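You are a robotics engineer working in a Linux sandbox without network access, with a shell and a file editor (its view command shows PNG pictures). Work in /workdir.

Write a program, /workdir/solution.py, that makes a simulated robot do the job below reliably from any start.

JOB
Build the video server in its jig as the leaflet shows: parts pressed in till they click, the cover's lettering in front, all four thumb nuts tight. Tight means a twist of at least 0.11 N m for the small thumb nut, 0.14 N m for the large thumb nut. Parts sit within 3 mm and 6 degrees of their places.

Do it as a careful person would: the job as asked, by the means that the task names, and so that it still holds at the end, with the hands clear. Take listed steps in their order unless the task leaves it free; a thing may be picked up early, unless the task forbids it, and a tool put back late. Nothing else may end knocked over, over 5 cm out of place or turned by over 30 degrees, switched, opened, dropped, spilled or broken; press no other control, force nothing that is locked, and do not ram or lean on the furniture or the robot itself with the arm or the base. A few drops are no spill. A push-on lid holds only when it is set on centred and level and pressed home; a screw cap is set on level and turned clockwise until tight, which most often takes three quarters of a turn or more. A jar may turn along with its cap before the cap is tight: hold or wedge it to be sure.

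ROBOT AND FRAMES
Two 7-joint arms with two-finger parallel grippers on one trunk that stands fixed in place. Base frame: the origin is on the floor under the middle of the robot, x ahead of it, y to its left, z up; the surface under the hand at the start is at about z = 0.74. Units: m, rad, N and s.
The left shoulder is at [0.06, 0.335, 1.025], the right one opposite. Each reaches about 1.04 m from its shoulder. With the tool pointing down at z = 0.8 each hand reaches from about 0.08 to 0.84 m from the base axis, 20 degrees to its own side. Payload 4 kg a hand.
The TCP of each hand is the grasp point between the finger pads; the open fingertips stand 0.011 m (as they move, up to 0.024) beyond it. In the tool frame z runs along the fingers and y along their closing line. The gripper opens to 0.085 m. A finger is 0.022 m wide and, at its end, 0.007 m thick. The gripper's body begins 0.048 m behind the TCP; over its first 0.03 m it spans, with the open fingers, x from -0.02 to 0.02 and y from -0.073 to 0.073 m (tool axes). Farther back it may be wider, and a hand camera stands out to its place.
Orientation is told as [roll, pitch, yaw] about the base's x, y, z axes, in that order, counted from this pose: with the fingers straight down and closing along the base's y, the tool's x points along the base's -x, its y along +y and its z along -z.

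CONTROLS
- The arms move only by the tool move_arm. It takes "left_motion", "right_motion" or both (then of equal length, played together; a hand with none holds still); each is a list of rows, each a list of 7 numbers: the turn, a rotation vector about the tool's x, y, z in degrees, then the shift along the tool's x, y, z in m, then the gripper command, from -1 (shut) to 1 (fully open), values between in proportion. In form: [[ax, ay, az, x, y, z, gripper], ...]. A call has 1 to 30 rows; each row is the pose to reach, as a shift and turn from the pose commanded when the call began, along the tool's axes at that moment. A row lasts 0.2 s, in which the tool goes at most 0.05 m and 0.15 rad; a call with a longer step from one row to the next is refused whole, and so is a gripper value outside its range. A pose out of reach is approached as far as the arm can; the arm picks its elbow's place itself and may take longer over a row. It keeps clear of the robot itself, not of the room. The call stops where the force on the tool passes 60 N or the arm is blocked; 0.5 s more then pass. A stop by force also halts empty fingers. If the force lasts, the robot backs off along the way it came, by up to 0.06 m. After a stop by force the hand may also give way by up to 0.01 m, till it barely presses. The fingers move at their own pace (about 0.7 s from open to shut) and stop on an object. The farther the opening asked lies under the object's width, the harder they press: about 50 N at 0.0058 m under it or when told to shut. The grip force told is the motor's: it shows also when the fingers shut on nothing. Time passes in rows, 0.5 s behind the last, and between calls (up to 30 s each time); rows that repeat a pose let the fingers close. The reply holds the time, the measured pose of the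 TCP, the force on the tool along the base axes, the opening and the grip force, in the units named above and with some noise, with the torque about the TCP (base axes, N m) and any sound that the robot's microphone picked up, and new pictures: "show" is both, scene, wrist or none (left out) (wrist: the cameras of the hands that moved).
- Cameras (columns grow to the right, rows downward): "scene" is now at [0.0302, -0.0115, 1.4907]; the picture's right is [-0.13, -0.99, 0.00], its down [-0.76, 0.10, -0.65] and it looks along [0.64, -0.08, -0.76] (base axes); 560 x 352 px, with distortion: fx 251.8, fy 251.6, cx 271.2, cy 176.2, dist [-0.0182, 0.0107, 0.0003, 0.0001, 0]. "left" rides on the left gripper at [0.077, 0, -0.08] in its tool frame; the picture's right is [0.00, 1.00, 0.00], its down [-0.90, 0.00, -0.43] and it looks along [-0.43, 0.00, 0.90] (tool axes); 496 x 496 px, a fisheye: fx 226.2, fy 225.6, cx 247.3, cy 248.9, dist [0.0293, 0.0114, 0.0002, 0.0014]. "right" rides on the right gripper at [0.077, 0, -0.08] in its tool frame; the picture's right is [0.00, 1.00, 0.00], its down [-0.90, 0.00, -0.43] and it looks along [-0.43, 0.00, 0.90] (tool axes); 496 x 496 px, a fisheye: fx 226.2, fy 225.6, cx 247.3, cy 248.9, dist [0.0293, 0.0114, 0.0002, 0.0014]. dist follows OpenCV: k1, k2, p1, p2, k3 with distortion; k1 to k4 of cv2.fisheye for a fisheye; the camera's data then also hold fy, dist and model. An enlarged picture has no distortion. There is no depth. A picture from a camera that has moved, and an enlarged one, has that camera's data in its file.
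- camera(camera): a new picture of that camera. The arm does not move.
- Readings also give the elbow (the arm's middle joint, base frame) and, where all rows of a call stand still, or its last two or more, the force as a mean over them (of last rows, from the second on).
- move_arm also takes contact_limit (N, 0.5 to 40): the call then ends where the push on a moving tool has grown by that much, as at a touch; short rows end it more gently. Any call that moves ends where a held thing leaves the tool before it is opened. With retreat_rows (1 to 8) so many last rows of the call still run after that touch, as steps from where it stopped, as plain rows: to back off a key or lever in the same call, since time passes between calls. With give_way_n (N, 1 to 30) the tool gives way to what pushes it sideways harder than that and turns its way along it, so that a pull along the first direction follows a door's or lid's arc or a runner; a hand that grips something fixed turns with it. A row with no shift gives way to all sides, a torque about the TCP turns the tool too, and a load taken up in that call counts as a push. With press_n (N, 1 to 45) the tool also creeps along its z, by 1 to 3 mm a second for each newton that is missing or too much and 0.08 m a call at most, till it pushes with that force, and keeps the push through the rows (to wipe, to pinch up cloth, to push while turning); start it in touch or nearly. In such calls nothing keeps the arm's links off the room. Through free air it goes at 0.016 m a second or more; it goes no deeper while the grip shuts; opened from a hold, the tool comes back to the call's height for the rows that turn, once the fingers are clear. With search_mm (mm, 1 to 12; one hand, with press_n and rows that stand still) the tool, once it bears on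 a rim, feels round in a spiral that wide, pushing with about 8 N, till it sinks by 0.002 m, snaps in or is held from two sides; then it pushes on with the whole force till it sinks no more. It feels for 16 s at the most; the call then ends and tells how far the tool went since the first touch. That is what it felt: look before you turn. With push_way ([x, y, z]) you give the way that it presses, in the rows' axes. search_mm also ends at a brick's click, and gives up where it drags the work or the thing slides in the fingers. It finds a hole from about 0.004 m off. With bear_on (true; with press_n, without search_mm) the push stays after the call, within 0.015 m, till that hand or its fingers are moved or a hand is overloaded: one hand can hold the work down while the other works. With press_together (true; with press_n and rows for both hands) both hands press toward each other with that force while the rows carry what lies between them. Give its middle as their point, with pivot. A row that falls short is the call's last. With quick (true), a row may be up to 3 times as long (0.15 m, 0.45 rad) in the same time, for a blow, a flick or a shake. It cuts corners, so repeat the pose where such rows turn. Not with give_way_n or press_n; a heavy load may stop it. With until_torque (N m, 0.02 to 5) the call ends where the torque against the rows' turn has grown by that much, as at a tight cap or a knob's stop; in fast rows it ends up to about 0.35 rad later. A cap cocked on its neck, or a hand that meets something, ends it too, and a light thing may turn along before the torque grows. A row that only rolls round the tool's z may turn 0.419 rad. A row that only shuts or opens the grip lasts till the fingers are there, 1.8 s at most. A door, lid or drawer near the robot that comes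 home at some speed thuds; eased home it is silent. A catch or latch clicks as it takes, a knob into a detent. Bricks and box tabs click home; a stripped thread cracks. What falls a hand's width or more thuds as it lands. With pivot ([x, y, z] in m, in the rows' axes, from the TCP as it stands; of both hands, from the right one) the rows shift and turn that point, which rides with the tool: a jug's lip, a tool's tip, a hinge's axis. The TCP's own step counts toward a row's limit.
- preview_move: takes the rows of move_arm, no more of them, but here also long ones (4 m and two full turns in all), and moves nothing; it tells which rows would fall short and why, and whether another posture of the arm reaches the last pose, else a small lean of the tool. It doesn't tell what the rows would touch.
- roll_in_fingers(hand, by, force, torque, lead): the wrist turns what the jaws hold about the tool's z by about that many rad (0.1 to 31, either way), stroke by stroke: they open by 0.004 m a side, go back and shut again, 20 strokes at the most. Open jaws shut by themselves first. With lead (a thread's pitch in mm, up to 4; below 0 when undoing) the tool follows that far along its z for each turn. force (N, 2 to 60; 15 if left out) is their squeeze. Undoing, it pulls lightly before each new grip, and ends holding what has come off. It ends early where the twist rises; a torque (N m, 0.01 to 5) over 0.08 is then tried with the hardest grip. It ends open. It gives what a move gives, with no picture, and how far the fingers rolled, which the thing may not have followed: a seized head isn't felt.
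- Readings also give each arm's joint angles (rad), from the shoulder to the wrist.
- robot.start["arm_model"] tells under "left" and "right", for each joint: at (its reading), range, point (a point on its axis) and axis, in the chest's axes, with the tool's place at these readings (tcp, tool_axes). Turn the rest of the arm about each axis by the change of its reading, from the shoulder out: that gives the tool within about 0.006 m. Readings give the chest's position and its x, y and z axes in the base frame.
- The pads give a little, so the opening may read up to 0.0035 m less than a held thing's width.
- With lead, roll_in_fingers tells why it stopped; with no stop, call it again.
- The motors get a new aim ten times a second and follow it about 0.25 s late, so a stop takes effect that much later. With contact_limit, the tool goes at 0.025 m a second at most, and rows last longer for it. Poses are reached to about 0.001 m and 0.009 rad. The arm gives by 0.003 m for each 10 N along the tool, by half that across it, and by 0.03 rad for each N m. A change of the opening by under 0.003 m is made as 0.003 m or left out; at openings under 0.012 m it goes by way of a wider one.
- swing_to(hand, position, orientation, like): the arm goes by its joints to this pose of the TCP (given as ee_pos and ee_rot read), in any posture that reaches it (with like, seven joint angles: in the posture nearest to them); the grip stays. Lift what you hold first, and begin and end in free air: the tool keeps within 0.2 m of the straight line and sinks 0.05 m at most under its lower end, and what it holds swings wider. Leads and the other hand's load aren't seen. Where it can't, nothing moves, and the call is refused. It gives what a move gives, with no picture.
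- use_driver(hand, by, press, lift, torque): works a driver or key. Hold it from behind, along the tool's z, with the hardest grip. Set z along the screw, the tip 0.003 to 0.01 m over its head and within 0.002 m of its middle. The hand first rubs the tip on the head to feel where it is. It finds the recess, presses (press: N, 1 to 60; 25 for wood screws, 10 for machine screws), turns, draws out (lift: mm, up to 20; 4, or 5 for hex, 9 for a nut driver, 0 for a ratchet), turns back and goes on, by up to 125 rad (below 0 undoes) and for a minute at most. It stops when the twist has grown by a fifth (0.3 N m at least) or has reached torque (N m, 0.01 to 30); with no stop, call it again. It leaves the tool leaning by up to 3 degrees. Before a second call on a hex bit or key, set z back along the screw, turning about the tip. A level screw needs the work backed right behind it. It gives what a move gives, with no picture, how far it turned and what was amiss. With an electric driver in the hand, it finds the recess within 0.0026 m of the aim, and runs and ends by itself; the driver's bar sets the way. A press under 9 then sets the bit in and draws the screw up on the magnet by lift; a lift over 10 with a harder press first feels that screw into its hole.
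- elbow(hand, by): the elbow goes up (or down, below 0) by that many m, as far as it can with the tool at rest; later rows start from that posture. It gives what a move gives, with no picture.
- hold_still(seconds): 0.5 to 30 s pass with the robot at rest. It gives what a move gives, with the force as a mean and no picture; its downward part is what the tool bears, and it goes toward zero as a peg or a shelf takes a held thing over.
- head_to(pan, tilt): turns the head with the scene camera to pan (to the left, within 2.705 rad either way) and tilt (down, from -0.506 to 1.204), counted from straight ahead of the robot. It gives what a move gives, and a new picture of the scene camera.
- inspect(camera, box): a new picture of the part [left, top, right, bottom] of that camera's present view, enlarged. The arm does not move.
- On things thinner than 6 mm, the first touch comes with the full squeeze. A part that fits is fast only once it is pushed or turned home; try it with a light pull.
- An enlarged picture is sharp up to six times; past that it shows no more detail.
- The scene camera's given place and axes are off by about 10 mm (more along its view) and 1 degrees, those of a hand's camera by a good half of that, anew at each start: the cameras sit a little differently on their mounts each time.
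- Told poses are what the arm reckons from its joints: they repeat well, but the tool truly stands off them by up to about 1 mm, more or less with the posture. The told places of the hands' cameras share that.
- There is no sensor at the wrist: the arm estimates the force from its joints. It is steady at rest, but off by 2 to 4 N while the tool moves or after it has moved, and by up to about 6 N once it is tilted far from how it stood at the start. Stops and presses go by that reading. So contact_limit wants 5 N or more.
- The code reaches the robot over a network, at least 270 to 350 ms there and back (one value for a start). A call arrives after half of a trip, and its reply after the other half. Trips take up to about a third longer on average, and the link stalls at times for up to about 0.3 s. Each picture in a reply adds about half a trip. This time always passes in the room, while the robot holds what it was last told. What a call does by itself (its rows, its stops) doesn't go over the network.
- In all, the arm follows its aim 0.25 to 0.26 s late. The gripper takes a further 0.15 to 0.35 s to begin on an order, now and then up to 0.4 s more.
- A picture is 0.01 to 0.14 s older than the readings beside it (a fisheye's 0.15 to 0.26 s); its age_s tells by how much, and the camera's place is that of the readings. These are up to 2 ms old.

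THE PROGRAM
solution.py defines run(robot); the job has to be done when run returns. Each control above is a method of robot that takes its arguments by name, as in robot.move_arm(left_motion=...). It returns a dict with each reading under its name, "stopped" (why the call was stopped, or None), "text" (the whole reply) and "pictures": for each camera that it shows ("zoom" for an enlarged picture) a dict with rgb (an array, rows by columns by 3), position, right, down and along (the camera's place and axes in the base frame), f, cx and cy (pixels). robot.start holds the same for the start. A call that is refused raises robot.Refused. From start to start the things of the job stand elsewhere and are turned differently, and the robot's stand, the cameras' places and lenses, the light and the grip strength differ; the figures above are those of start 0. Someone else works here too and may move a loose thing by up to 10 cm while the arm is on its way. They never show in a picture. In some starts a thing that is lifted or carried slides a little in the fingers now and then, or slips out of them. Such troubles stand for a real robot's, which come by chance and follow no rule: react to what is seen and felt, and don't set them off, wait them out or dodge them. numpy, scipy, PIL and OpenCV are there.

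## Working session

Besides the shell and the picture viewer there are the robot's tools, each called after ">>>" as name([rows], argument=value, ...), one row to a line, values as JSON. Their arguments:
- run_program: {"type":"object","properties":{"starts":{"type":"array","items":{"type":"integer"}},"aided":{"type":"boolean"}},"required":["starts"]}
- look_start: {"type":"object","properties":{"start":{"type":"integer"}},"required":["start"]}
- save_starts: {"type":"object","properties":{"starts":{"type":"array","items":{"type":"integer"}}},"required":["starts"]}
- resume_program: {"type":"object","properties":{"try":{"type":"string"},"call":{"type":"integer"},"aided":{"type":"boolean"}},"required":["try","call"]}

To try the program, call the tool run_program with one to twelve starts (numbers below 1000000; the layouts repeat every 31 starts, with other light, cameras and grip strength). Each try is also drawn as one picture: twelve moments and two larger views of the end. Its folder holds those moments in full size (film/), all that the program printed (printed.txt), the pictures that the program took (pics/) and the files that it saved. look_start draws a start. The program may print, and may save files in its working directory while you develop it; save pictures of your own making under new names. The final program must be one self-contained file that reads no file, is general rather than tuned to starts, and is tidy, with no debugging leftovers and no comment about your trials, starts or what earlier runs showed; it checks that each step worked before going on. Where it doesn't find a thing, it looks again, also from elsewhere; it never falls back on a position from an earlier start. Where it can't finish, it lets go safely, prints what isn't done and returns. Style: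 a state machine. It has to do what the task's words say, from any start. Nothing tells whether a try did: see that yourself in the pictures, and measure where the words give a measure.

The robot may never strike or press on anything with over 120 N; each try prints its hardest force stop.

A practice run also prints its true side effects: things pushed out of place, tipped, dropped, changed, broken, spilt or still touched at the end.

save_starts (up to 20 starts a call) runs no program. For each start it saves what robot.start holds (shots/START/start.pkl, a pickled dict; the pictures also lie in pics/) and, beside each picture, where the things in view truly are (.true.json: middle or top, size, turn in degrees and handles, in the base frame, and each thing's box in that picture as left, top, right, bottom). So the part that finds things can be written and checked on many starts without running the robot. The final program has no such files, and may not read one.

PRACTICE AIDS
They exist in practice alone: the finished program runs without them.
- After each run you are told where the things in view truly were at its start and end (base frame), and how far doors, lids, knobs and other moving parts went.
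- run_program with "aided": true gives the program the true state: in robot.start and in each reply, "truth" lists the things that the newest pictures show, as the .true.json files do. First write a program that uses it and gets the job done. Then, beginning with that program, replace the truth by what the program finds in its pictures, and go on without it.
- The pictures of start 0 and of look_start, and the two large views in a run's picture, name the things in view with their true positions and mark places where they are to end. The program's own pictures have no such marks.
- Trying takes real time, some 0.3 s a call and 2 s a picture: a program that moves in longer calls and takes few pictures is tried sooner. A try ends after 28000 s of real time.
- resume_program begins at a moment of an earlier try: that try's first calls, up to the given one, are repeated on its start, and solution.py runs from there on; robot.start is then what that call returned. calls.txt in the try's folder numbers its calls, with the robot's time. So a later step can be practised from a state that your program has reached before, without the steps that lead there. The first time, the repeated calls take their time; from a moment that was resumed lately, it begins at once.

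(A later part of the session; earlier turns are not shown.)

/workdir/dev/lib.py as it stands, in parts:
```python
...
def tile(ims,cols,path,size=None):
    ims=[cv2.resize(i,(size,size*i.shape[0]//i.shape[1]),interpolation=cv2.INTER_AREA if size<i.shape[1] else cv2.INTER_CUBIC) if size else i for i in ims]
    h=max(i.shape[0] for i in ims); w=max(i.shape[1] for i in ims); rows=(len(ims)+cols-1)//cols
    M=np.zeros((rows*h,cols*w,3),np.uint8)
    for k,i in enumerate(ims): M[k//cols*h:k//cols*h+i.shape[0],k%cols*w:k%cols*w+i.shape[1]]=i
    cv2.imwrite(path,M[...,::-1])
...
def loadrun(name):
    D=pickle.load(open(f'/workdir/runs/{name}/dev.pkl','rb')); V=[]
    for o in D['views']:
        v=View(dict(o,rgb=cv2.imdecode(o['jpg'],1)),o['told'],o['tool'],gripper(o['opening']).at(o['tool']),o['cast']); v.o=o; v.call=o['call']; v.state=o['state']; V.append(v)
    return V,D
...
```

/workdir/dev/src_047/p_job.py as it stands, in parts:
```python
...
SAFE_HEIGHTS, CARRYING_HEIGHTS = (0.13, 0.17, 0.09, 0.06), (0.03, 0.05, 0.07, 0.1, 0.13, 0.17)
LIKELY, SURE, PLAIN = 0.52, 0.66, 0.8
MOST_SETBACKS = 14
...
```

```bash
cd /workdir; grep -n "TROUBLE" runs/047_start99/log.txt | cut -c1-140 | head -20; N=60 dev/lr 047_start99 480 900 "plan|short|recognise small disk|off " | cut -c1-200
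```

```text
220:[348 997s] !! TROUBLE the hand did not get through: stopped in row 7 (left hand): the held thing left the tool; the commanded pose is no
417:[574 1537s] !! TROUBLE the hand did not get through: stopped in row 12 (right hand): the held thing left the tool; the commanded pose is
457:[616 1628s] !! TROUBLE there is no way to hold the small disk
489:[627 1686s] !! TROUBLE there is no way to hold the small disk
522:[638 1743s] !! TROUBLE there is no way to hold the small disk
562:[679 1862s] !! TROUBLE there is no way to hold the small disk
595:[690 1919s] !! TROUBLE there is no way to hold the small disk
629:[701 1975s] !! TROUBLE there is no way to hold the small disk
662:[712 2031s] !! TROUBLE there is no way to hold the small disk
688:[752 2159s] !! TROUBLE the hand does not reach its goal
706:[766 2194s] !! TROUBLE the hand did not get through: something is in its way
733:[803 2271s] !! TROUBLE there is no way to hold the small disk
754:[814 2320s] !! TROUBLE there is no way to hold the small disk
780:[849 2418s] !! TROUBLE there is no way to hold the small disk
798:[860 2464s] !! TROUBLE there is no way to hold the small disk
817:[871 2509s] !! TROUBLE there is no way to hold the small disk
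[480 1345s] # plan cooling fan right tool [-0.   -0.   27.18] z [ 0.  0. -1.] y [ 1. -0.  0.] w 40.0  [-4.  35.  33.5] tilts [0, 0]
[505 1394s] # plan disk cage right tool [39.84  0.   38.28] z [ 0.13  0.   -0.99] y [ 0. -1.  0.] w 52.0  [  0.  -63.    3.6] tilts [7, 7]
[542 1468s] # recognise small disk 1.06/0.81 1.05/0.81 0.29/0.30 err [-0.69 -0.17 -0.54] tilt 0/0
[542 1468s] # plan small disk right tool [-29.     0.    73.06] z [ 0.  0. -1.] y [ 0. -1.  0.] w 15.0  [  0.  -78.    7.7] tilts [0, 0]
[567 1517s] # recognise small disk 1.06/0.86 1.06/0.86 0.30/0.41 err [-0.71 -0.6  -0.3 ] tilt 0/0
[567 1517s] # plan small disk right tool [-0.    0.   89.56] z [ 0.  0. -1.] y [0. 1. 0.] w 15.0  [ -0.  -48.    7.7] tilts [0, 0]
[610 1596s] # recognise small disk 1.11/0.80 0.51/0.38 0.49/0.41 err [-0.64 -1.63 -3.05] tilt 81/82
[616 1628s] # recognise small disk 1.07/0.78 1.03/0.78 0.56/0.43 err [-1.29 -0.84 -1.24] tilt 81/82
[616 1628s] # plan small disk NONE
[627 1686s] # recognise small disk 1.11/0.80 1.07/0.80 0.64/0.46 err [-1.42 -1.02 -0.53] tilt 81/82
[627 1686s] # plan small disk NONE
[629 1724s]     off right 10 [ 0.44 -2.47 -0.26 -0.11  0.11 -0.23] F [ 0.  -2.3 -1.6] w 0.0227 0.1
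[638 1743s] # recognise small disk 1.12/0.80 1.08/0.80 0.63/0.45 err [-1.37 -0.94 -0.41] tilt 81/82
[638 1743s] # plan small disk NONE
[656 1806s]     off left 8 [ 0.09  0.01 -2.5   0.68  0.28 -0.15] F [-1.3  0.1  1.1] w 0.0081 0.1
[679 1862s] # recognise small disk 1.07/0.78 1.03/0.78 0.55/0.43 err [-1.2  -0.54 -0.48] tilt 81/82
[679 1862s] # plan small disk NONE
[685 1910s]     off left 15 [-1.02 -1.37 -2.07  0.35  0.28 -0.34] F [ 0.8 -0.9 -1.3] w 0.0081 0.0
[690 1919s] # recognise small disk 1.12/0.79 1.08/0.79 0.40/0.28 err [-1.37 -0.84 -0.74] tilt 81/82
[690 1919s] # plan small disk NONE
[691 1953s]     off left 14 [-2.04 -1.18 -0.63 -0.21 -0.23  0.17] F [-0.2 -2.3 -2.4] w 0.0081 0.1
[696 1966s]     off left 15 [ 0.05  0.63 -2.41  0.4  -0.03  0.06] F [-0.2  0.6  0.1] w 0.0081 0.0
[701 1975s] # recognise small disk 1.11/0.80 1.07/0.80 0.44/0.36 err [-1.38 -0.89 -0.71] tilt 81/82
[701 1975s] # plan small disk NONE
[707 2022s]     off left 15 [ 1.96  0.99 -1.64  0.16  0.16  0.28] F [-0.6  1.1 -0.1] w 0.0081 0.1
[712 2031s] # recognise small disk 1.12/0.80 1.08/0.80 0.54/0.42 err [-1.24 -1.07 -0.47] tilt 81/82
[712 2031s] # plan small disk NONE
[747 2132s] # recognise small disk 1.06/0.74 0.67/0.36 0.25/0.25 err [-1.42 -0.75 -0.58] tilt 81/82
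[747 2132s] # plan small disk right tool [ 1.89 14.93 35.  ] z [ 0.5  -0.87  0.  ] y [-0. -0. -1.] w 70.0 aside [-172.42  130.22   42.28] tilts [34, 60]
[748 2140s]     off left 14 [-0.74 -2.38  0.57  0.04  0.11  0.06] F [-0.8 -1.1 -2.8] w 0.0081 0.1
[749 2146s]     off right 24 [ 4.5  -1.96 15.82  1.57 -0.88 -0.16] F [ 0.5 -7.4 15.8] w 0.0796 1.3
[749 2146s]     short right [ 4.5  -1.96 15.82  1.57 -0.88 -0.16] [0.457, 1.229, -0.716, 0.805, 1.312, 1.271, 1.731] margin 1.0
[750 2148s]     off right 6 [ -2.8    8.   -15.5   -1.35   1.14   0.49] F [ 2.  -0.9 -0.7] w 0.0784 0.0
[750 2148s]     short right [ -2.8    8.   -15.5   -1.35   1.14   0.49] [0.581, 1.112, -0.733, 0.375, 1.227, 1.58, 2.119] margin 0.17
[752 2159s]     off right 23 [ 3.1  -1.66 13.92  1.77 -0.87 -0.27] F [ 0.2 -7.2 14.9] w 0.08 0.2
[752 2159s]     short right [ 3.1  -1.66 13.92  1.77 -0.87 -0.27] [0.508, 1.187, -0.518, 0.817, 1.134, 1.185, 1.754] margin 1.0
[754 2161s]     off right 3 [ -4.9    4.   -12.9   -1.34   0.92   0.37] F [ 0.4 -1.5  0.5] w 0.0788 0.0
[754 2161s]     short right [ -4.9    4.   -12.9   -1.34   0.92   0.37] [0.531, 1.182, -0.522, 0.763, 1.112, 1.248, 1.812] margin 1.0
[759 2174s]     off left 16 [ 1.    2.7  -0.3   0.13  0.16  0.24] F [-0.9 -0.6  0.9] w 0.0081 0.1
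[764 2181s] # recognise small disk 1.08/0.75 0.67/0.37 0.21/0.23 err [-1.28 -0.62 -0.6 ] tilt 81/82
[764 2181s] # plan small disk left tool [ 1.89 14.93 35.  ] z [ 0.5  -0.87  0.  ] y [-0. -0. -1.] w 70.0 aside [-207.46  130.35   42.24] tilts [34, 60]
[766 2194s]     off left 17 [ 0.85 -5.07 17.78  1.01 -1.23  0.52] F [-7.7 -3.9 18.1] w 0.0792 3.4
[766 2194s]     short left [ 0.85 -5.07 17.78  1.01 -1.23  0.52] [0.36, 0.908, -0.133, 1.36, 0.232, 0.284, 2.773] margin 1.0
[768 2196s]     off left 2 [ -0.9    6.   -18.6   -1.13   1.27  -0.41] F [-0.7 -2.  -0.7] w 0.0784 0.1
[768 2196s]     short left [ -0.9    6.   -18.6   -1.13   1.27  -0.41] [0.286, 0.897, -0.232, 1.351, 0.316, 0.332, 2.737] margin 1.0
[786 2230s]     off left 8 [ 0.44 -1.29 -1.8   0.48  0.29 -0.05] F [-1.3  0.6 -0.2] w 0.0784 0.1
[803 2271s] # recognise small disk 1.07/0.77 1.04/0.77 0.56/0.44 err [-1.39 -0.64 -0.8 ] tilt 81/82
[803 2271s] # plan small disk NONE
[804 2298s]     off left 22 [ 0.86 -0.88  1.87  0.12 -0.17 -0.29] F [ 0.9 -1.8 -1.8] w 0.0784 0.0
[805 2302s]     off right 10 [ 1.78 -1.76  1.94  0.11 -0.11 -0.11] F [ 0.1 -1.6  0.3] w 0.0784 0.0
[809 2311s]     off left 15 [ 0.78  1.43 -1.55  0.2   0.32  0.17] F [-2.2 -0.1 -1.3] w 0.0784 0.0
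[814 2320s] # recognise small disk 1.11/0.79 1.07/0.79 0.52/0.41 err [-1.25 -0.85 -0.74] tilt 81/82
[814 2320s] # plan small disk NONE
[816 2349s]     off right 11 [-0.73  0.51 -2.16  0.11  0.52 -0.  ] F [ 1.2 -1.3  1.4] w 0.0784 0.0
[825 2364s]     off right 5 [ 1.25  1.75 -1.3   0.06  0.05  0.26] F [ 0.4 -1.8 -0.4] w 0.0784 0.1
[849 2418s] # recognise small disk 1.09/0.80 1.05/0.80 0.48/0.39 err [-1.25 -0.8  -0.53] tilt 81/82
[849 2418s] # plan small disk NONE
[860 2464s] # recognise small disk 1.11/0.79 1.07/0.79 0.54/0.41 err [-1.34 -0.88 -0.49] tilt 81/82
[860 2464s] # plan small disk NONE
[866 2500s]     off left 15 [ 2.42  2.68 -3.36  0.11  0.13  0.27] F [-0.1  1.  -1.2] w 0.0784 0.0
```

View /workdir/runs/047_start99/film.png

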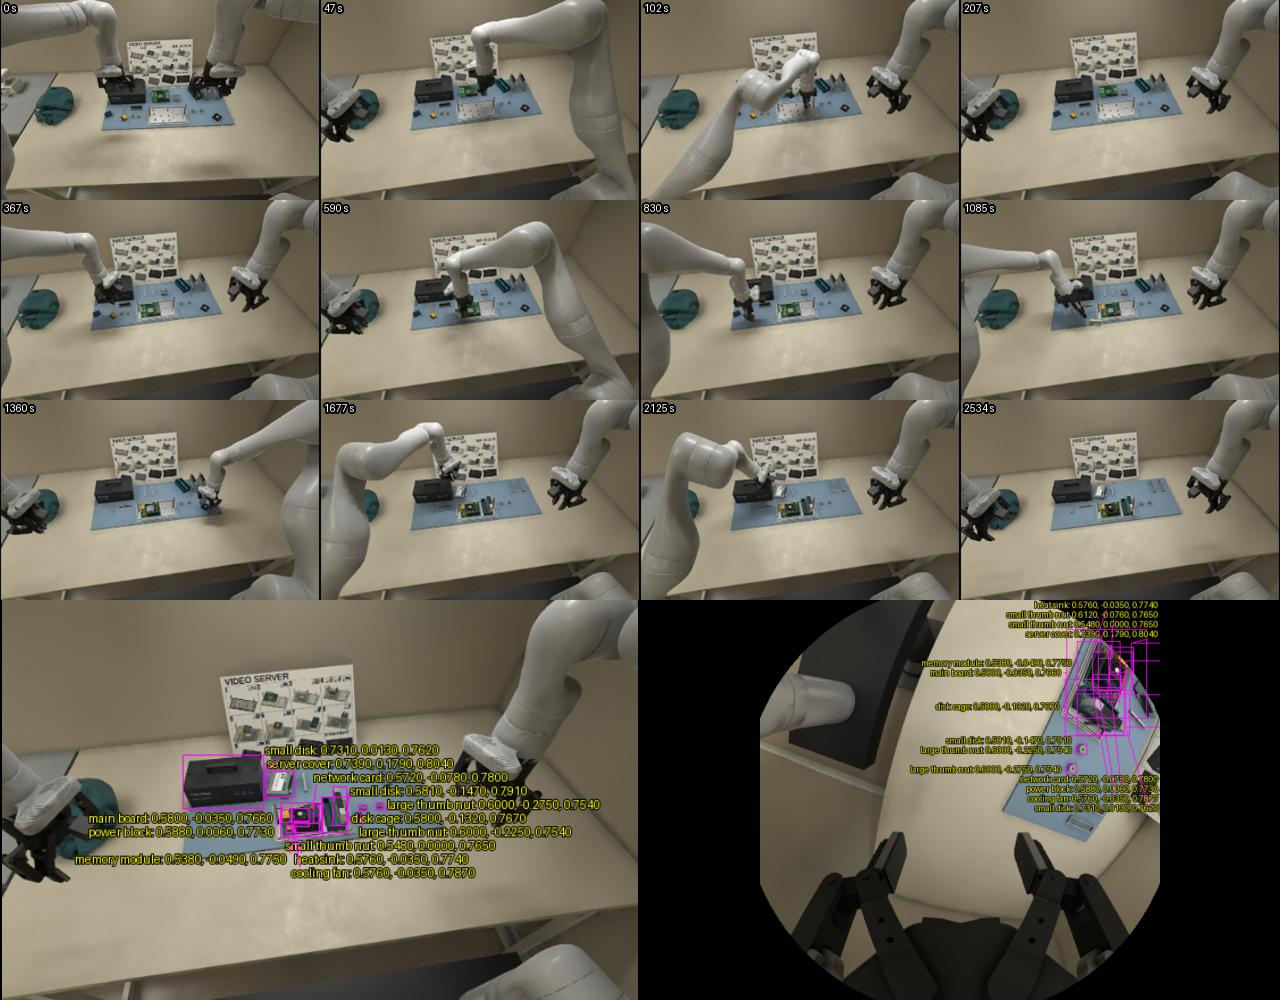

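```bash
cd /workdir; export OMP_NUM_THREADS=1 OPENBLAS_NUM_THREADS=1; N=30 dev/lr 047_start99 567 612; sed -n 570,578p runs/047_start99/calls.txt | cut -c1-200; grep -n "recognise server cover" runs/047_start99/log.txt | cut -c1-150; cat > dev/t.py <<'E'
exec(open('/workdir/dev/lib.py').read())
V,D=loadrun('047_start99')
for v in V:
    t=v.o['truth']
    if v.call>560 and v.call<830 and v.state!='survey': print(v.call,v.state,v.o['hand'],[ (np.round(x['centre'],3).tolist(),x['yaw']) for x in t.get('server cover',[])],[np.round(x['centre'],3).tolist() for x in t.get('small disk',[])])
sel=[v for v in V if v.call in (613,616,614,615,612)]
tile([v.rgb for v in sel][:2],2,'v/t.png',700)
E
python dev/t.py | head -40
```

```text
[567 1517s] # recognise small disk 1.06/0.86 1.06/0.86 0.30/0.41 err [-0.71 -0.6  -0.3 ] tilt 0/0
[567 1517s] # plan small disk right tool [-0.    0.   89.56] z [ 0.  0. -1.] y [0. 1. 0.] w 15.0  [ -0.  -48.    7.7] tilts [0, 0]
[570 1527s] # pregrasp small disk 0.82 [ 0.45 -0.04  0.06 -0.01 -0.28 -0.02] err [-0.43 -0.63 -0.24] tilt 0/0
[572 1531s] # gripped small disk 0.0152 0.015 43.3
[574 1537s]     move_arm {} stopped in row 12 (right hand): the held thing left the tool 
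[574 1537s] !! TROUBLE the hand did not get through: stopped in row 12 (right hand): the held thing left the tool; the commanded pose is now the measured one
[579 1544s] # server 0.66 [ 0.34  0.15 -0.   -0.   -0.   -0.09]
[604 1581s] # recognise server cover 0.72/0.71 0.56/0.60 0.44/0.39 err [-0.75  0.52 -2.81] tilt 0/0
[610 1596s] # recognise server cover 1.07/0.69 1.07/0.68 1.07/0.69 err [-1.37  0.46 -1.18] tilt 0/0
[610 1596s] # recognise small disk 1.11/0.80 0.51/0.38 0.49/0.41 err [-0.64 -1.63 -3.05] tilt 81/82
[610 1596s] # recognise large thumb nut 1.15/0.83 1.15/0.83 0.97/0.62 err [-1.13 -0.54  0.41] tilt 0/0
[610 1596s] # recognise large thumb nut 1.19/0.88 1.19/0.88 1.03/0.66 err [-0.62 -0.88 -0.5 ] tilt 0/0
570 1527.1 s inspect
571 1529.2 s move_arm
572 1530.7 s move_arm
573 1533.2 s move_arm
574 1537.1 s move_arm
575 1538.8 s move_arm
576 1540.3 s move_arm
577 1542.5 s move_arm
578 1543.8 s hold_still
13:[72 149s] # recognise server cover 0.79/0.70 0.42/0.38 0.41/0.54 err [-0.47  0.01 -2.58] tilt 0/0
14:[79 173s] # recognise server cover 1.07/0.69 1.07/0.69 1.07/0.69 err [-1.24 -0.21 -1.13] tilt 0/0
225:[379 1050s] # recognise server cover 0.83/0.72 0.82/0.72 0.44/0.36 err [-0.5  -0.28 -2.6 ] tilt 1/0
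422:[604 1581s] # recognise server cover 0.72/0.71 0.56/0.60 0.44/0.39 err [-0.75  0.52 -2.81] tilt 0/0
423:[610 1596s] # recognise server cover 1.07/0.69 1.07/0.68 1.07/0.69 err [-1.37  0.46 -1.18] tilt 0/0
528:[667 1820s] # recognise server cover 0.79/0.66 0.73/0.72 0.72/0.72 err [ 1.31 76.49 -3.47] tilt 1/0
529:[673 1836s] # recognise server cover 1.01/0.67 1.01/0.67 0.96/0.67 err [-1.32  0.58 -1.05] tilt 1/0
667:[741 2108s] # recognise server cover 0.81/0.65 0.73/0.70 0.72/0.73 err [ 0.49 77.04 -0.94] tilt 0/0
714:[797 2243s] # recognise server cover 0.82/0.74 0.79/0.61 0.45/0.41 err [-0.38  0.22 -2.11] tilt 0/0
761:[843 2389s] # recognise server cover 0.82/0.75 0.82/0.74 0.45/0.41 err [-0.25 -0.3  -2.74] tilt 1/0
561 check right [([0.74, 0.165, 0.804], -90.0)] [[0.735, -0.33, 0.783], [0.58, -0.147, 0.791]]
564 locate right [([0.74, 0.165, 0.804], -90.0)] [[0.735, -0.33, 0.783], [0.58, -0.147, 0.791]]
567 locate right [([0.74, 0.165, 0.804], -90.0)] [[0.735, -0.33, 0.783], [0.58, -0.147, 0.791]]
570 grip right [([0.74, 0.165, 0.804], -90.0)] [[0.735, -0.33, 0.783], [0.58, -0.147, 0.791]]
579 recover right [([0.74, 0.173, 0.804], -92.0)] [[0.731, 0.013, 0.762], [0.58, -0.147, 0.791]]
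613 locate left [([0.74, 0.173, 0.804], -92.0)] [[0.731, 0.013, 0.762], [0.58, -0.147, 0.791]]
616 locate left [([0.74, 0.173, 0.804], -92.0)] [[0.731, 0.013, 0.762], [0.58, -0.147, 0.791]]
620 recover right [([0.74, 0.173, 0.804], -92.0)] [[0.731, 0.013, 0.762], [0.58, -0.147, 0.791]]
624 locate left [([0.74, 0.173, 0.804], -92.0)] [[0.731, 0.013, 0.762], [0.58, -0.147, 0.791]]
627 locate left [([0.74, 0.173, 0.804], -92.0)] [[0.731, 0.013, 0.762], [0.58, -0.147, 0.791]]
631 recover right [([0.74, 0.173, 0.804], -92.0)] [[0.731, 0.013, 0.762], [0.58, -0.147, 0.791]]
635 locate left [([0.74, 0.173, 0.804], -92.0)] [[0.731, 0.013, 0.762], [0.58, -0.147, 0.791]]
638 locate left [([0.74, 0.173, 0.804], -92.0)] [[0.731, 0.013, 0.762], [0.58, -0.147, 0.791]]
642 recover right [([0.74, 0.173, 0.804], -92.0)] [[0.731, 0.013, 0.762], [0.58, -0.147, 0.791]]
676 locate left [([0.74, 0.173, 0.804], -92.0)] [[0.731, 0.013, 0.762], [0.58, -0.147, 0.791]]
679 locate left [([0.74, 0.173, 0.804], -92.0)] [[0.731, 0.013, 0.762], [0.58, -0.147, 0.791]]
683 recover right [([0.74, 0.173, 0.804], -92.0)] [[0.731, 0.013, 0.762], [0.58, -0.147, 0.791]]
687 locate left [([0.74, 0.173, 0.804], -92.0)] [[0.731, 0.013, 0.762], [0.58, -0.147, 0.791]]
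690 locate left [([0.74, 0.173, 0.804], -92.0)] [[0.731, 0.013, 0.762], [0.58, -0.147, 0.791]]
694 recover right [([0.74, 0.173, 0.804], -92.0)] [[0.731, 0.013, 0.762], [0.58, -0.147, 0.791]]
698 locate left [([0.74, 0.173, 0.804], -92.0)] [[0.731, 0.013, 0.762], [0.58, -0.147, 0.791]]
701 locate left [([0.74, 0.173, 0.804], -92.0)] [[0.731, 0.013, 0.762], [0.58, -0.147, 0.791]]
705 recover right [([0.74, 0.173, 0.804], -92.0)] [[0.731, 0.013, 0.762], [0.58, -0.147, 0.791]]
709 locate left [([0.74, 0.173, 0.804], -92.0)] [[0.731, 0.013, 0.762], [0.58, -0.147, 0.791]]
712 locate left [([0.74, 0.173, 0.804], -92.0)] [[0.731, 0.013, 0.762], [0.58, -0.147, 0.791]]
716 recover right [([0.74, 0.173, 0.804], -92.0)] [[0.731, 0.013, 0.762], [0.58, -0.147, 0.791]]
744 locate left [([0.74, 0.173, 0.804], -92.0)] [[0.731, 0.013, 0.762], [0.58, -0.147, 0.791]]
747 locate left [([0.74, 0.173, 0.804], -92.0)] [[0.731, 0.013, 0.762], [0.58, -0.147, 0.791]]
757 recover right [([0.739, 0.175, 0.804], -92.0)] [[0.731, 0.013, 0.762], [0.58, -0.147, 0.791]]
761 locate left [([0.739, 0.175, 0.804], -92.0)] [[0.731, 0.013, 0.762], [0.58, -0.147, 0.791]]
764 locate left [([0.739, 0.175, 0.804], -92.0)] [[0.731, 0.013, 0.762], [0.58, -0.147, 0.791]]
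772 recover right [([0.739, 0.179, 0.804], -92.0)] [[0.731, 0.013, 0.762], [0.581, -0.147, 0.791]]
800 locate left [([0.739, 0.179, 0.804], -92.0)] [[0.731, 0.013, 0.762], [0.581, -0.147, 0.791]]
803 locate left [([0.739, 0.179, 0.804], -92.0)] [[0.731, 0.013, 0.762], [0.581, -0.147, 0.791]]
807 recover right [([0.739, 0.179, 0.804], -92.0)] [[0.731, 0.013, 0.762], [0.581, -0.147, 0.791]]
811 locate left [([0.739, 0.179, 0.804], -92.0)] [[0.731, 0.013, 0.762], [0.581, -0.147, 0.791]]
814 locate left [([0.739, 0.179, 0.804], -92.0)] [[0.731, 0.013, 0.762], [0.581, -0.147, 0.791]]
818 recover right [([0.739, 0.179, 0.804], -92.0)] [[0.731, 0.013, 0.762], [0.581, -0.147, 0.791]]
```

View /workdir/v/t.png

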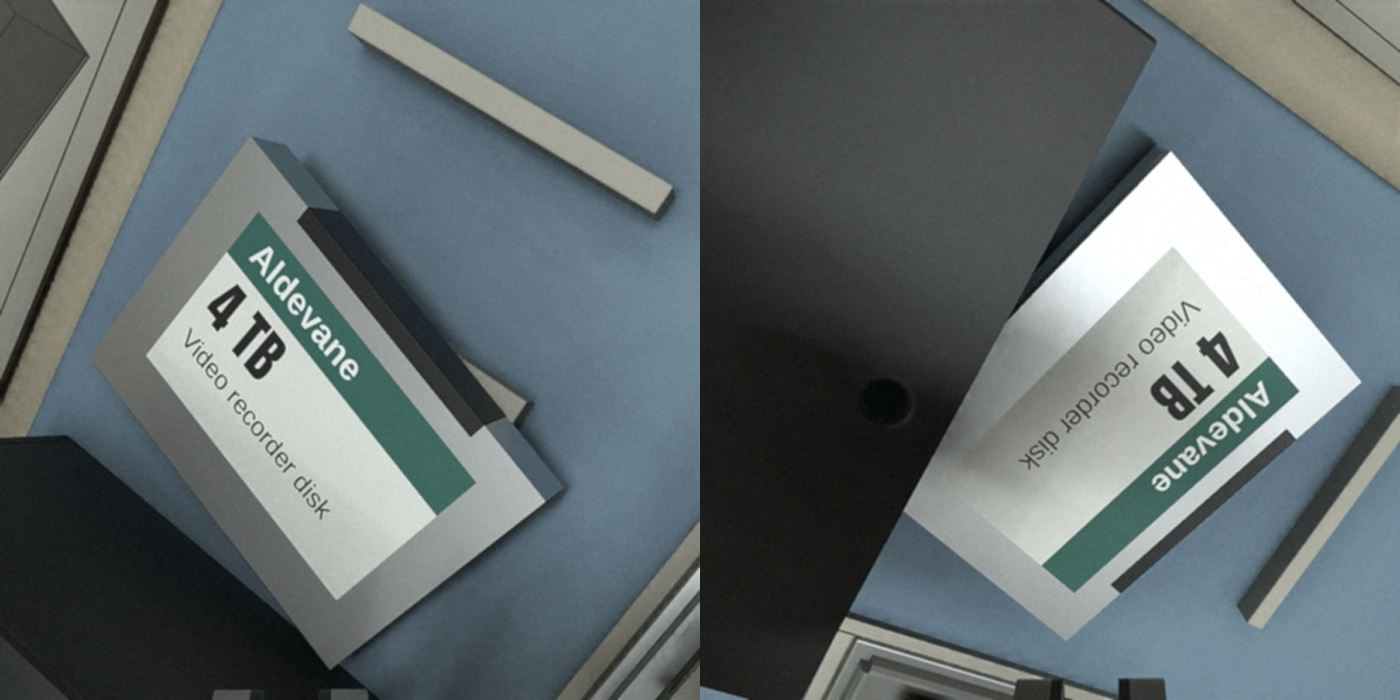

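```bash
cd /workdir; cat dev/mc.py; python - <<'E'
import glob,re,collections
import numpy as np
by=collections.defaultdict(list)
for f in sorted(glob.glob('/workdir/runs/04[017]_*/log.txt')):
    state=None; last=None
    for l in open(f):
        m=re.match(r'\[(\d+) \S+\] == (\w+)',l)
        if m: state=m[2]; first=None; continue
        m=re.match(r'\[(\d+) \S+\] # recognise ([a-z ]+) ([\d.]+)/([\d.]+).*err \[(.*)\]',l)
        if m and state=='survey':
            e=np.linalg.norm([float(x) for x in m[5].split()])
            by[m[2]].append((float(m[3]),float(m[4]),e))
for k,v in by.items():
    v=np.array(v); g=v[v[:,2]<6]; b=v[v[:,2]>=6]
    print(k,len(v),'good: <.8',(g[:,0]<.8).sum(),'<.9',(g[:,0]<.9).sum(),'<1',(g[:,0]<1).sum(),'bad',np.round(b[b[:,0]>.6],2).tolist()[:8])
E
```

```text
"""mc.py word count seed: plan feasibility on random layouts"""
exec(open('/workdir/dev/lib.py').read())
import multiprocessing as mp
D=pickle.load(open('/workdir/runs/037_start15/dev.pkl','rb')); key=[k for k in D['states'] if k[1]=='choose'][0]
G=functools.lru_cache(None)(Grasps); COSTS={}
_pm=plan_move
def plan_move(*a,**k):
    m=_pm(*a,**k)
    if m: m.cost=LAST[0]
    return m
LAST=[0]
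def note(w,*a):
    if w=='cost': LAST[0]=a[0]
REG={'main board':((0.69,0.77),(-0.08,0.0),UPRIGHT),'heat sink':((0.68,0.79),(-0.21,-0.11),UPRIGHT),'cooling fan':((0.54,0.83),(-0.46,-0.33),UPRIGHT),
 'network card':((0.54,0.73),(0.16,0.33),ON_Y),'power block':((0.54,0.73),(0.16,0.33),ON_Y)}
def layout(seed,moved=None):
    rng=np.random.default_rng(seed); J=jobat(D,pickle.loads(pickle.dumps(D['states'][key]))); J.grasps=G
    J.kit=pose(J.kit[:3,3],Rotation.from_matrix(J.kit[:3,:3]).as_matrix())
    for p in J.parts:
        if p.kind.name in REG: p.pose=None
    def put(p,sampler,up,room):
        for _ in range(300):
            x,y=sampler(); base=J.kit[2,3]
            T=pose([x,y,base+(0.010 if p.kind is BOARD else 0)])@laid(p.kind,np.array(up,float),rng.uniform(0,6.283))
            loose=join([q.solid() for q in J.parts if q.pose is not None and q is not p]+[CHASSIS.solid.at(J.kit),LEAFLET.at(J.kit)])
            if p.kind.solid.at(T).clearance(loose)>room and (p.kind is BOARD or p.kind.solid.at(shifted(T,0.3*MM*UP)).clearance(FIXTURES.at(J.kit))>0): p.pose=T; return True
    for p in J.parts:
        if p.kind.name in REG:
            xr,yr,up=REG[p.kind.name]
            if not put(p,lambda:(rng.uniform(*xr),rng.uniform(*yr)),up,ROOM): return layout(seed+100000)
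        elif p.twist:
            c=p.centre(); put(p,lambda:c[:2]+rng.uniform(-0.025,0.025,2),UPRIGHT,ROOM)
    sh=rng.choice([0,0,0,-0.05,0.05]) if SHIFT else 0
    J.kit=shifted(J.kit,[0,sh,0])
    for p in J.parts: p.pose=shifted(p.pose,[0,sh,0])
    return J,sh
ROOM=float(os.environ.get('ROOM',0.015)); SHIFT=int(os.environ.get('SHIFT',1))
def one(seed):
    J,sh=layout(seed); out=[]
    for p in J.parts:
        J.part=p
        if any(w in p.kind.name for w in sys.argv[1].split(',')):
            t0=time.process_time(); res='NONE'
            for stops,limit in USUAL_TIERS+DARING_TIERS:
                m=J.first_move(p.pose,stops,limit)
                if m: res=f'stops {stops} lim {limit} cost {m.cost:.1f} skew {np.degrees(gap(m.pick,inverse(m.in_hand))[1]):.0f}'; break
            near=min([(p.solid().clearance(q.solid()),q.kind.name) for q in J.parts if q is not p and not q.seated]+[(1,"")])
            out.append((p.kind.name,res,f'seed {seed} sh {sh} at {p.centre()[:2]-[0,sh]} near {near[1]} {near[0]*1000:.0f} t {time.process_time()-t0:.0f}'))
        p.seated=True; p.pose=J.kit@p.seat
    return out
if __name__=='__main__' and len(sys.argv)>2:
    import collections; C=collections.Counter(); s0=int(sys.argv[3]) if len(sys.argv)>3 else 0
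    with mp.Pool(2) as P:
        for out in P.imap_unordered(one,range(s0,s0+int(sys.argv[2]))):
            for n,r,d in out:
                C[n,' '.join(r.split()[:4])]+=1
                if r=='NONE' or 'lim 12' in r: print(n,r,d,flush=True)
    for k in sorted(C): print(k,C[k])
server cover 84 good: <.8 23 <.9 46 <1 46 bad [[0.63, 0.52, 59.43], [0.73, 0.54, 12.81], [0.77, 0.59, 13.93], [0.79, 0.66, 76.58], [0.81, 0.65, 77.05]]
main board 35 good: <.8 1 <.9 1 <1 1 bad []
disk cage 45 good: <.8 0 <.9 3 <1 18 bad []
small disk 132 good: <.8 25 <.9 46 <1 64 bad []
power block 38 good: <.8 2 <.9 2 <1 6 bad []
network card 39 good: <.8 0 <.9 1 <1 2 bad []
cooling fan 47 good: <.8 0 <.9 0 <1 5 bad [[1.16, 0.72, 7.22], [1.13, 0.7, 6.63]]
heat sink 42 good: <.8 0 <.9 0 <1 0 bad []
memory module 75 good: <.8 17 <.9 50 <1 58 bad [[0.77, 0.63, 8.8], [0.7, 0.6, 8.3], [0.74, 0.64, 8.3], [0.71, 0.6, 8.22], [0.78, 0.64, 8.43], [0.66, 0.69, 12.61], [0.71, 0.59, 8.43], [0.74, 0.63, 8.58]]
large thumb nut 139 good: <.8 3 <.9 5 <1 8 bad [[0.87, 0.51, 329.61], [0.87, 0.58, 329.74], [0.87, 0.58, 329.74]]
small thumb nut 131 good: <.8 0 <.9 1 <1 11 bad [[0.69, 0.49, 374.04], [0.88, 0.56, 374.22], [0.86, 0.53, 373.93], [0.78, 0.58, 373.82], [0.71, 0.49, 374.06], [0.61, 0.39, 374.8]]
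```

```bash
cd /workdir; sed -n 80,195p src/f_find.py
```

```text
            return cv2.resize(wide, tones.shape[1::-1], interpolation=cv2.INTER_NEAREST) > 0

        explained = np.maximum(np.max([maps[PAINTS.index(paint)] for paint in ('mat', 'table')], 0) - 3, -1.0)
        for paint in set(seen.ravel()):
            shown = {'plain': 'steel'}.get(paint, paint)
            if shown in PAINTS:
                explained = np.where(region(paint), np.maximum(explained, maps[PAINTS.index(shown)]), explained)
        self.blind = region('hand') | region('print')
        self.maps = np.tanh((maps - explained) / 3) * ~self.blind

    def novelty(self):
        """For eight directions: 0 at the edges of the known things, on the hand and on the leaflet, else 1."""
        outline = Outline(self.view, self.known, np.eye(4), spacing=3.0)
        marks = np.zeros((8, *self.view.size), np.uint8)
        u, v = np.round(outline.pixels.T).astype(int)
        for aside in (-1, 0, 1):
            marks[(direction_bins(outline) + aside) % 8, v, u] = 1
        blind = cv2.resize(np.uint8(self.blind), self.view.size, interpolation=cv2.INTER_NEAREST)
        return np.stack([1 - (cv2.dilate(mark, np.ones((5, 5), np.uint8)) | blind) for mark in marks])

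    def edges(self, slack):
        """For eight directions, by how many percent a new edge within slack pixels is plainer than is usual there.

        A blank margin takes whatever falls outside the picture."""
        if slack not in self._edges:
            kernel = np.ones((2 * slack + 1,) * 2, np.uint8)
            maps = [cv2.dilate(plain, kernel) for plain in edge_maps(self.view) * self.novelty]
            maps = [100 * (near - 0.7 * cv2.blur(near, (31 + 4 * slack,) * 2)) for near in maps]
            self._edges[slack] = np.pad(np.int8(maps), ((0, 0), (0, MARGIN), (0, MARGIN)))
        return self._edges[slack]

    def of(self, solid):
        return self.maps[[PAINTS.index(paint) for paint in set(solid.paint) & set(PAINTS)]].max(0)

    def score(self, solid, shifts, rim):
        """Summed evidence for the solid at each of these shifts, and the area that it rests on."""
        view, eye = self.view, self.view.pose[:3, 3]
        outline = view.project(solid.corners())
        border = 0.12 * np.ptp(outline, axis=0).mean()
        low, high = outline.min(0) - border, outline.max(0) + border
        rays = view.rays(pixel_grid(low, high, 20))
        depth, piece, _ = solid.cast(eye, rays)
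        inside = piece >= 0
        if not inside.any():
            return np.zeros(len(shifts)), 0.0
        around = (cv2.dilate(np.uint8(inside).reshape(20, 20), np.ones((5, 5), np.uint8)).ravel() > 0) & ~inside
        depth[around] = depth[inside].mean()
        used = inside | around
        paints = np.array([PAINTS.index({'plain': 'steel'}.get(paint, paint)) for paint in solid.paint])
        pixels = view.project(eye + rays[used] * depth[used, None] + shifts[:, None])
        u, v = np.moveaxis(np.clip(pixels, 0, view.size - 1).astype(int) // 2, -1, 0)
        values = np.where(inside[used], self.maps[paints[piece[used]], v, u], rim[v, u]) * view.holds(pixels)
        area = np.prod(high - low) / 400 * (depth[inside].mean() / view.f) ** 2
        return values.sum(1) * area, inside.sum() * area


def scan(evidences, solid, guesses, span, step):
    """Slides each guess over its level. Returns (summed evidence, mean evidence, pose), the best first."""
    shifts = lattice([span, span, 0], step)
    rims = [-0.5 * np.maximum(evidence.of(solid), 0) for evidence in evidences]
    results = []
    for T in guesses:
        totals, areas = zip(*(evidence.score(solid.at(T), shifts, rim) for evidence, rim in zip(evidences, rims)))
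        total = np.sum(totals, 0)
        results.append((total.max(), total.max() / (sum(areas) + 1e-9), shifted(T, shifts[total.argmax()])))
    return sorted(results, key=lambda result: -result[0])


@functools.lru_cache(4)
def edge_maps(view):
    """For eight directions, how plain an edge of that direction is at each pixel."""
    image = view.smooth(1.0)
    across, down = (cv2.Sobel(image, cv2.CV_32F, *order, scale=0.25) for order in ((1, 0), (0, 1)))
    xx, xy, yy = (across * across).sum(2), (across * down).sum(2), (down * down).sum(2)
    power = (xx + yy) / (image.mean(2) + 25) ** 2
    strength, angle = power / (power + 0.12 ** 2), np.arctan2(2 * xy, xx - yy)
    return np.stack([strength * np.maximum(np.cos(angle - k * math.pi / 4), 0) ** 2 for k in range(8)])


def direction_bins(outline):
    return np.round(np.arctan2(*outline.across.T[::-1]) * 8 / math.pi).astype(int) % 8


def lattice(reaches, step):
    """Points a step apart that fill a box of these half sizes."""
    axes = [np.arange(-round(reach / step), round(reach / step) + 1) * step for reach in reaches]
    return np.stack(np.meshgrid(*axes), -1).reshape(-1, 3)


def snap(evidences, solid, T, span, swing, step=2 * MM, tilt=0.0):
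    """Slides and turns the solid till its edges meet the most edges of the pictures: over its level, or with
    tilt in all ways. Returns the length that they meet there less what they miss, in radii, and that pose."""
    corners = solid.at(T).corners()
    middle = (corners.min(0) + corners.max(0)) / 2
    radius = np.linalg.norm(corners - middle, axis=1).max()
    shifts, turns = lattice([span, span, span * (tilt > 0)], step), turn(lattice([tilt, tilt, swing], step / radius))
    totals = np.zeros((len(turns), len(shifts)))
    for evidence in evidences:
        view = evidence.view
        outline = Outline(view, solid, T, evidence.known, 8.0)
        if len(outline):
            pixel = np.linalg.norm(middle - view.pose[:3, 3]) / view.f
            maps = evidence.edges(max(1, round(0.5 * step / pixel)))
            every = slice(None, None, 1 + len(outline) // 150)
            points, stride = apply(T, outline.points[every]), np.array([1, maps.shape[2]])
            slides = np.clip(view.project(points + shifts[:, None]) - view.project(points), -MARGIN / 2, MARGIN / 2)
            slides = np.int32(np.round(slides) @ stride + direction_bins(outline)[every] * maps[0].size)
            turned = view.project((points - middle) @ turns.transpose(0, 2, 1) + middle)
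            cells = np.int32(np.round(np.clip(turned, -MARGIN / 2, view.size + MARGIN / 2 - 2)) @ stride)
            met = np.array([maps.take(slides + cell).mean(1) for cell in cells]) / 100
            totals += (met - 0.12) * len(outline) * 8.0 * pixel / radius / len(evidences)
    best_turn, best_shift = np.unravel_index(totals.argmax(), totals.shape)
    return totals.max(), pose(middle + shifts[best_shift], turns[best_turn]) @ pose(-middle) @ T
```

```bash
cd /workdir; export OMP_NUM_THREADS=1 OPENBLAS_NUM_THREADS=1; sed -i 's/^LIKELY, SURE, PLAIN = 0.52, 0.66, 0.8$/LIKELY, SURE, PLAIN = 0.52, 0.66, 0.9/' src/p_job.py; sed -n 225,370p src/f_find.py; cat src/b_solid.py | sed -n 1,110p
```

```text
        return (view, solid, others + view.hand,
                lambda x: (shifted(view.told, play @ x[6 + 3 * index:9 + 3 * index]), placed(x)))

    x, share = adjust([term(*pair) for pair in enumerate(views)], [*spreads] + [1.0] * 3 * len(views), reach)
    for view in views:
        view.pose = view.told
    return share, placed(x)


def ground_under(known, place, radius):
    """Points of the highest known surfaces round this place."""
    eye = np.array([place[0], place[1], 5.0])
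    rays = unit(np.c_[pixel_grid(eye[:2] - radius, eye[:2] + radius, 15), np.full(225, place[2])] - eye)
    return eye + rays * np.minimum(known.cast(eye, rays)[0], 5.0)[:, None]


def supports(known, kind, place):
    """Frames on which a part may lie at this place: level ones, and a sloping one where the ground has a step."""
    level = np.r_[place[:2], ground_under(known, place, 0.3 * kind.size[:2].min())[:, 2].max()]
    ground = ground_under(known, place, 0.7 * kind.radius) - level
    ground = ground[np.abs(ground[:, 2]) < 15 * MM]
    if len(ground) < 20 or np.ptp(ground[:, 2]) < 2 * MM:
        return [pose(level)]
    *slope, height = np.linalg.lstsq(np.c_[ground[:, :2], np.ones(len(ground))], ground[:, 2], rcond=None)[0]
    normal = unit(np.r_[np.negative(slope), 1.0])
    usual = np.median(ground[:, 2])
    return ([pose(level)] + [pose(level + UP * usual)] * int(abs(usual) > 3 * MM)
            + [pose(level + UP * (height + 2 * MM), turn(swing_between(UP, normal)))])


def laid(kind, up, yaw):
    """The pose of a part that lies on the origin with one of its own directions up."""
    rotation = turn(UP * yaw) @ turn(swing_between(up, UP))
    middle, lowest = rotation @ kind.middle, (kind.solid.corners() @ rotation[2]).min()
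    return pose(-np.array([middle[0], middle[1], lowest]), rotation)


def seeds(evidences, kind, count, by_edges):
    """Places where the pictures show the most of the part's colours, or of edges, that nothing known explains."""
    peaks = []
    for evidence in evidences:
        view, eye = evidence.view, evidence.view.pose[:3, 3]
        reach = evidence.known.cast(eye, view.pose[None, :3, 2])[0][0]
        width = max(1.5, 0.2 * kind.radius * view.f / reach)
        shown = np.maximum(evidence.of(kind.solid[:1]), 0) + 0.3 * np.maximum(evidence.of(kind.solid), 0)
        if by_edges:
            shown = np.maximum(evidence.edges(2).max(0) / 100, 0)[:2 * len(shown):2, :2 * len(shown):2]
        blurred = cv2.GaussianBlur(shown, (0, 0), width)
        tops = (blurred == cv2.dilate(blurred, np.ones((int(3 * width) | 1,) * 2, np.uint8))) & (blurred > 0.04)
        for v, u in zip(*np.nonzero(tops)):
            ray = view.rays([[2 * u + 0.5, 2 * v + 0.5]])
            depth = evidence.known.cast(eye, ray)[0][0]
            if depth < 1:
                peaks.append((blurred[v, u], eye + ray[0] * (depth + 0.5 * kind.size[2] / ray[0, 2])))
    places = []
    for _, place in sorted(peaks, key=lambda peak: -peak[0]):
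        if all(np.linalg.norm((place - other)[:2]) > 0.7 * kind.radius for other in places):
            places.append(place)
    return places[:count]


class Finder:
    """Finds a part of one kind in some views. Each find is (merit, share of edges met, pose)."""

    def __init__(self, views, kind, known, twins):
        self.evidences = [Evidence(view, known + view.hand) for view in views]
        self.kind, self.known, self.twins = kind, known, twins
        self.step, self.finds = 0.06 * kind.radius, []

    def find(self, expected, thorough):
        """All finds, the best first. A thorough search goes on by edges and tilts unless the best is plain."""
        self.by_colours()
        for T in expected:
            self.measure(T, LEVEL)
        if thorough and not (self.finds and self.finds[0][0] > 0.85 and self.finds[0][1] > 0.7):
            self.by_edges()
            for T in self.distinct(self.finds, 3) + expected:
                self.tumble(T)
            for T in self.distinct(self.finds, 1):
                self.tumble(T)
        if self.finds and UPSIDE_DOWN in map(tuple, self.kind.rests):
            middle = pose(self.kind.middle)
            self.measure(self.finds[0][2] @ middle @ spin(math.pi, ON_X) @ inverse(middle), LOOSE)
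        return self.finds

    def facing(self, place):
        """The evidence of the views that show this place best."""
        near = [e for e in self.evidences if e.view.holds(e.view.project(place), -self.kind.radius * e.view.f)]
        return sorted(near, key=lambda e: np.linalg.norm(e.view.project(place) - e.view.size / 2))[:3]

    def near(self, T):
        return self.facing(apply(T, self.kind.middle))

    def rating(self, edges, T):
        colours = scan(self.near(T), self.kind.solid, [T], 0, MM)[0][1] if self.near(T) else -1.0
        return 0.2 * math.asinh(edges) + 0.3 * colours + 0.4 * self.kind.habit(T)

    def distinct(self, rated, count):
        """The best rated poses that differ from each other."""
        poses = []
        for *_, T in sorted(rated, key=lambda entry: -entry[0]):
            if all(np.greater(self.kind.apart(T, U), (3 * self.step, 0.2)).any() for U in poses[:count]):
                poses.append(T)
        return poses[:count]

    def ways_to_lie(self, place, step):
        """For each way in which the part may lie at this place, its poses at all turns."""
        kind = self.kind
        return [[ground @ laid(kind, up, yaw) for yaw in np.arange(0, 2 * math.pi / (kind.turns if up[2] else 1), step)]
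                for ground in supports(self.known, kind, place) for up in kind.rests]

    def measure(self, T, spreads):
        kind, near, loose = self.kind, self.near(T), spreads is LOOSE
        if near:
            share, T = fit([e.view for e in near], kind.solid, T, self.known, (4 if loose else 2.5) * MM, spreads)
            if all(kind.apart(T, twin)[0] > 0.7 * kind.size.min() for twin in self.twins):
                merit = 0.5 * share + self.rating(snap(near, kind.solid, T, 0, 0, MM)[0], T) - 0.04 * loose
                self.finds = sorted(self.finds + [(merit, share, T)], key=lambda find: -find[0])

    def measure_best(self, snapped, count):
        for T in self.distinct([(self.rating(edges, T), T) for edges, T in snapped], count):
            self.measure(T, LEVEL if np.abs(self.kind.rests @ T[2, :3]).max() > 0.9999 else LOOSE)

    def by_colours(self):
        kind, guesses = self.kind, []
        for place in filter(self.facing, seeds(self.evidences, kind, 6, by_edges=False)):
            near = self.facing(place)
            for lies in self.ways_to_lie(place, np.clip(8 * MM / kind.radius, 0.1, 0.35)):
                chosen = []
                for total, _, T in scan(near, kind.solid, lies, 0.6 * kind.radius, 0.1 * kind.radius):
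                    if len(chosen) < (4 if kind.turns == 1 else 2) and all(kind.apart(T, U)[1] > 0.6 for U in chosen):
                        chosen.append(T)
                        guesses.append((total / len(near) * (1 + 5 * kind.habit(T)), T))
        span, step = max(4 * MM, 0.25 * kind.radius), np.clip(kind.radius / 25, MM, 2 * MM)
        self.measure_best([snap(self.near(T), kind.solid, T, span, 0.15, step)
                           for _, T in sorted(guesses, key=lambda guess: -guess[0])[:14]], 4)

    def by_edges(self):
        kind = self.kind
        places = seeds(self.evidences, kind, 2, by_edges=False) + seeds(self.evidences, kind, 4, by_edges=True)
        self.measure_best([snap(self.facing(place), kind.solid, T, 0.7 * kind.radius, 0.25, self.step)
                           for place in places for lies in self.ways_to_lie(place, 0.52) for T in lies], 5)

    def tumble(self, T):
        self.measure(snap(self.near(T), self.kind.solid, T, 4 * self.step, 0.12, self.step, tilt=0.3)[1], LOOSE)

# ---------------------------------------------------------------- solids

class Solid:
    """Boxes and upright cylinders, each with its own axes and a paint."""

    FIELDS = ('centre', 'half', 'axes', 'round', 'paint')

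    def __init__(self, centre, half, axes, round, paint):
        self.centre, self.half, self.axes, self.round, self.paint = centre, half, axes, round, paint

    def __add__(self, other):
        return join([self, other])

    def __getitem__(self, chosen):
        return Solid(*(getattr(self, field)[chosen] for field in self.FIELDS))

    def __len__(self):
        return len(self.centre)

    def at(self, T):
        return Solid(apply(T, self.centre), self.half, T[:3, :3] @ self.axes, self.round, self.paint)

    def corners(self):
        signs = np.array([[x, y, z] for x in (-1, 1) for y in (-1, 1) for z in (-1, 1)])
        return (self.centre[:, None] + (signs * self.half[:, None]) @ self.axes.transpose(0, 2, 1)).reshape(-1, 3)

    def extent(self, normals):
        """How far each piece reaches from its centre along each of its own row of normals."""
        reach = np.abs(normals @ self.axes) * self.half[:, None]
        flat = np.where(self.round[:, None], np.hypot(reach[..., 0], reach[..., 1]), reach[..., 0] + reach[..., 1])
        return flat + reach[..., 2]

    def clearance(self, other, enough=0.03):
        """The least distance to the other solid, by separating axes; below 0 where they overlap."""
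        mine, theirs = (np.einsum('mij,mj->mi', np.abs(s.axes), s.half) for s in (self, other))
        close = np.abs(self.centre[:, None] - other.centre) < mine[:, None] + theirs + enough
        first, second = np.nonzero(close.all(2))
        if not len(first):
            return enough
        a, b = self[first], other[second]
        apart = (b.centre - a.centre)[:, None]
        axes_a, axes_b = a.axes.transpose(0, 2, 1), b.axes.transpose(0, 2, 1)
        crossed = np.cross(axes_a[:, :, None], axes_b[:, None]).reshape(-1, 9, 3)
        normals = unit(np.concatenate([axes_a, axes_b, crossed, apart, apart * [1, 1, 0]], 1) + 1e-7)
        spaces = np.abs((normals * apart).sum(2)) - a.extent(normals) - b.extent(normals)
        return min(enough, spaces.max(1).min())

    def cast(self, origin, rays):
        """For each ray the distance to the first piece, that piece (-1 for none) and its normal."""
        depth, piece, normal = np.full(len(rays), np.inf), np.full(len(rays), -1), np.zeros((len(rays), 3))
        toward = self.centre - origin
        miss = np.square(toward).sum(1) - np.square(rays @ toward.T)
        ray, hit = np.nonzero(miss < np.square(self.half).sum(1))
        start = np.einsum('mi,mij->mj', -toward, self.axes)[hit]
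        way = np.einsum('ni,nij->nj', rays[ray], self.axes[hit]) + 1e-12
        half, is_round = self.half[hit], self.round[hit]
        enter, leave = (-np.sign(way) * half - start) / way, (np.sign(way) * half - start) / way
        a, b = np.square(way[:, :2]).sum(1), (way[:, :2] * start[:, :2]).sum(1)
        room = b ** 2 - a * (np.square(start[:, :2]).sum(1) - half[:, 0] ** 2)
        root = np.sqrt(np.maximum(room, 0))
        enter[is_round, :2] = ((-b - root) / a)[is_round, None]
        leave[is_round, :2] = ((-b + root) / a)[is_round, None]
        first = enter.max(1)
        met = np.nonzero((first < leave.min(1)) & (first > 0))[0]
        met = met[np.argsort(-first[met])]
        face = enter[met].argmax(1)
        local = -np.sign(way[met]) * np.eye(3)[face]
        curved = is_round[met] & (face < 2)
        local[curved] = unit((start[met] + first[met, None] * way[met]) * [1, 1, 0])[curved]
        depth[ray[met]], piece[ray[met]] = first[met], hit[met]
        normal[ray[met]] = np.einsum('nij,nj->ni', self.axes[hit[met]], local)
        return depth, piece, normal

    def edges(self, eye, spacing):
        """Points along the edges and outlines, with their directions and their pieces."""
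        points, ways, owners = [], [], []
        for index, (centre, half, axes) in enumerate(zip(self.centre, self.half, self.axes)):
            local, lines = (eye - centre) @ axes, []
            facing = np.abs(local) > half
            if self.round[index]:
                angles = np.linspace(0, 2 * math.pi, max(12, int(6.3 * half[0] / spacing)), endpoint=False)
                ring = np.stack([np.cos(angles), np.sin(angles), 0 * angles], 1)
                for end in (1, -1) if half[2] > 0.2 * MM else (np.sign(local[2]),):
                    lines.append((ring * half + end * half * UP, np.cross(UP, ring)))
                away = max(math.hypot(local[0], local[1]), half[0])
                for angle in math.atan2(local[1], local[0]) + np.array([-1, 1]) * math.acos(half[0] / away):
                    lines.append(_line(half * [math.cos(angle), math.sin(angle), 0], 2, half[2], spacing))
            else:
                for along, (a, b) in enumerate(((1, 2), (0, 2), (0, 1))):
                    for side_a, side_b in ((1, 1), (1, -1), (-1, 1), (-1, -1)):
                        faces = [k for k, side in ((a, side_a), (b, side_b)) if facing[k] and local[k] * side > 0]
                        if any(half[a + b - k] > 0.2 * MM for k in faces):
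                            middle = np.zeros(3)
                            middle[[a, b]] = side_a * half[a], side_b * half[b]
                            lines.append(_line(middle, along, half[along], spacing))
            for where, way in lines:
                points.append(centre + where @ axes.T)
                ways.append(way @ axes.T)
                owners.append(np.full(len(where), index))
        return np.concatenate(points), np.concatenate(ways), np.concatenate(owners)


def _line(middle, along, half, spacing):
    count = int(2 * half / spacing + 0.4)
    way = np.tile(np.eye(3)[along], (count, 1))
    return middle + way * ((np.arange(count) + 0.5) / max(count, 1) * 2 - 1)[:, None] * half, way


def join(solids):
```

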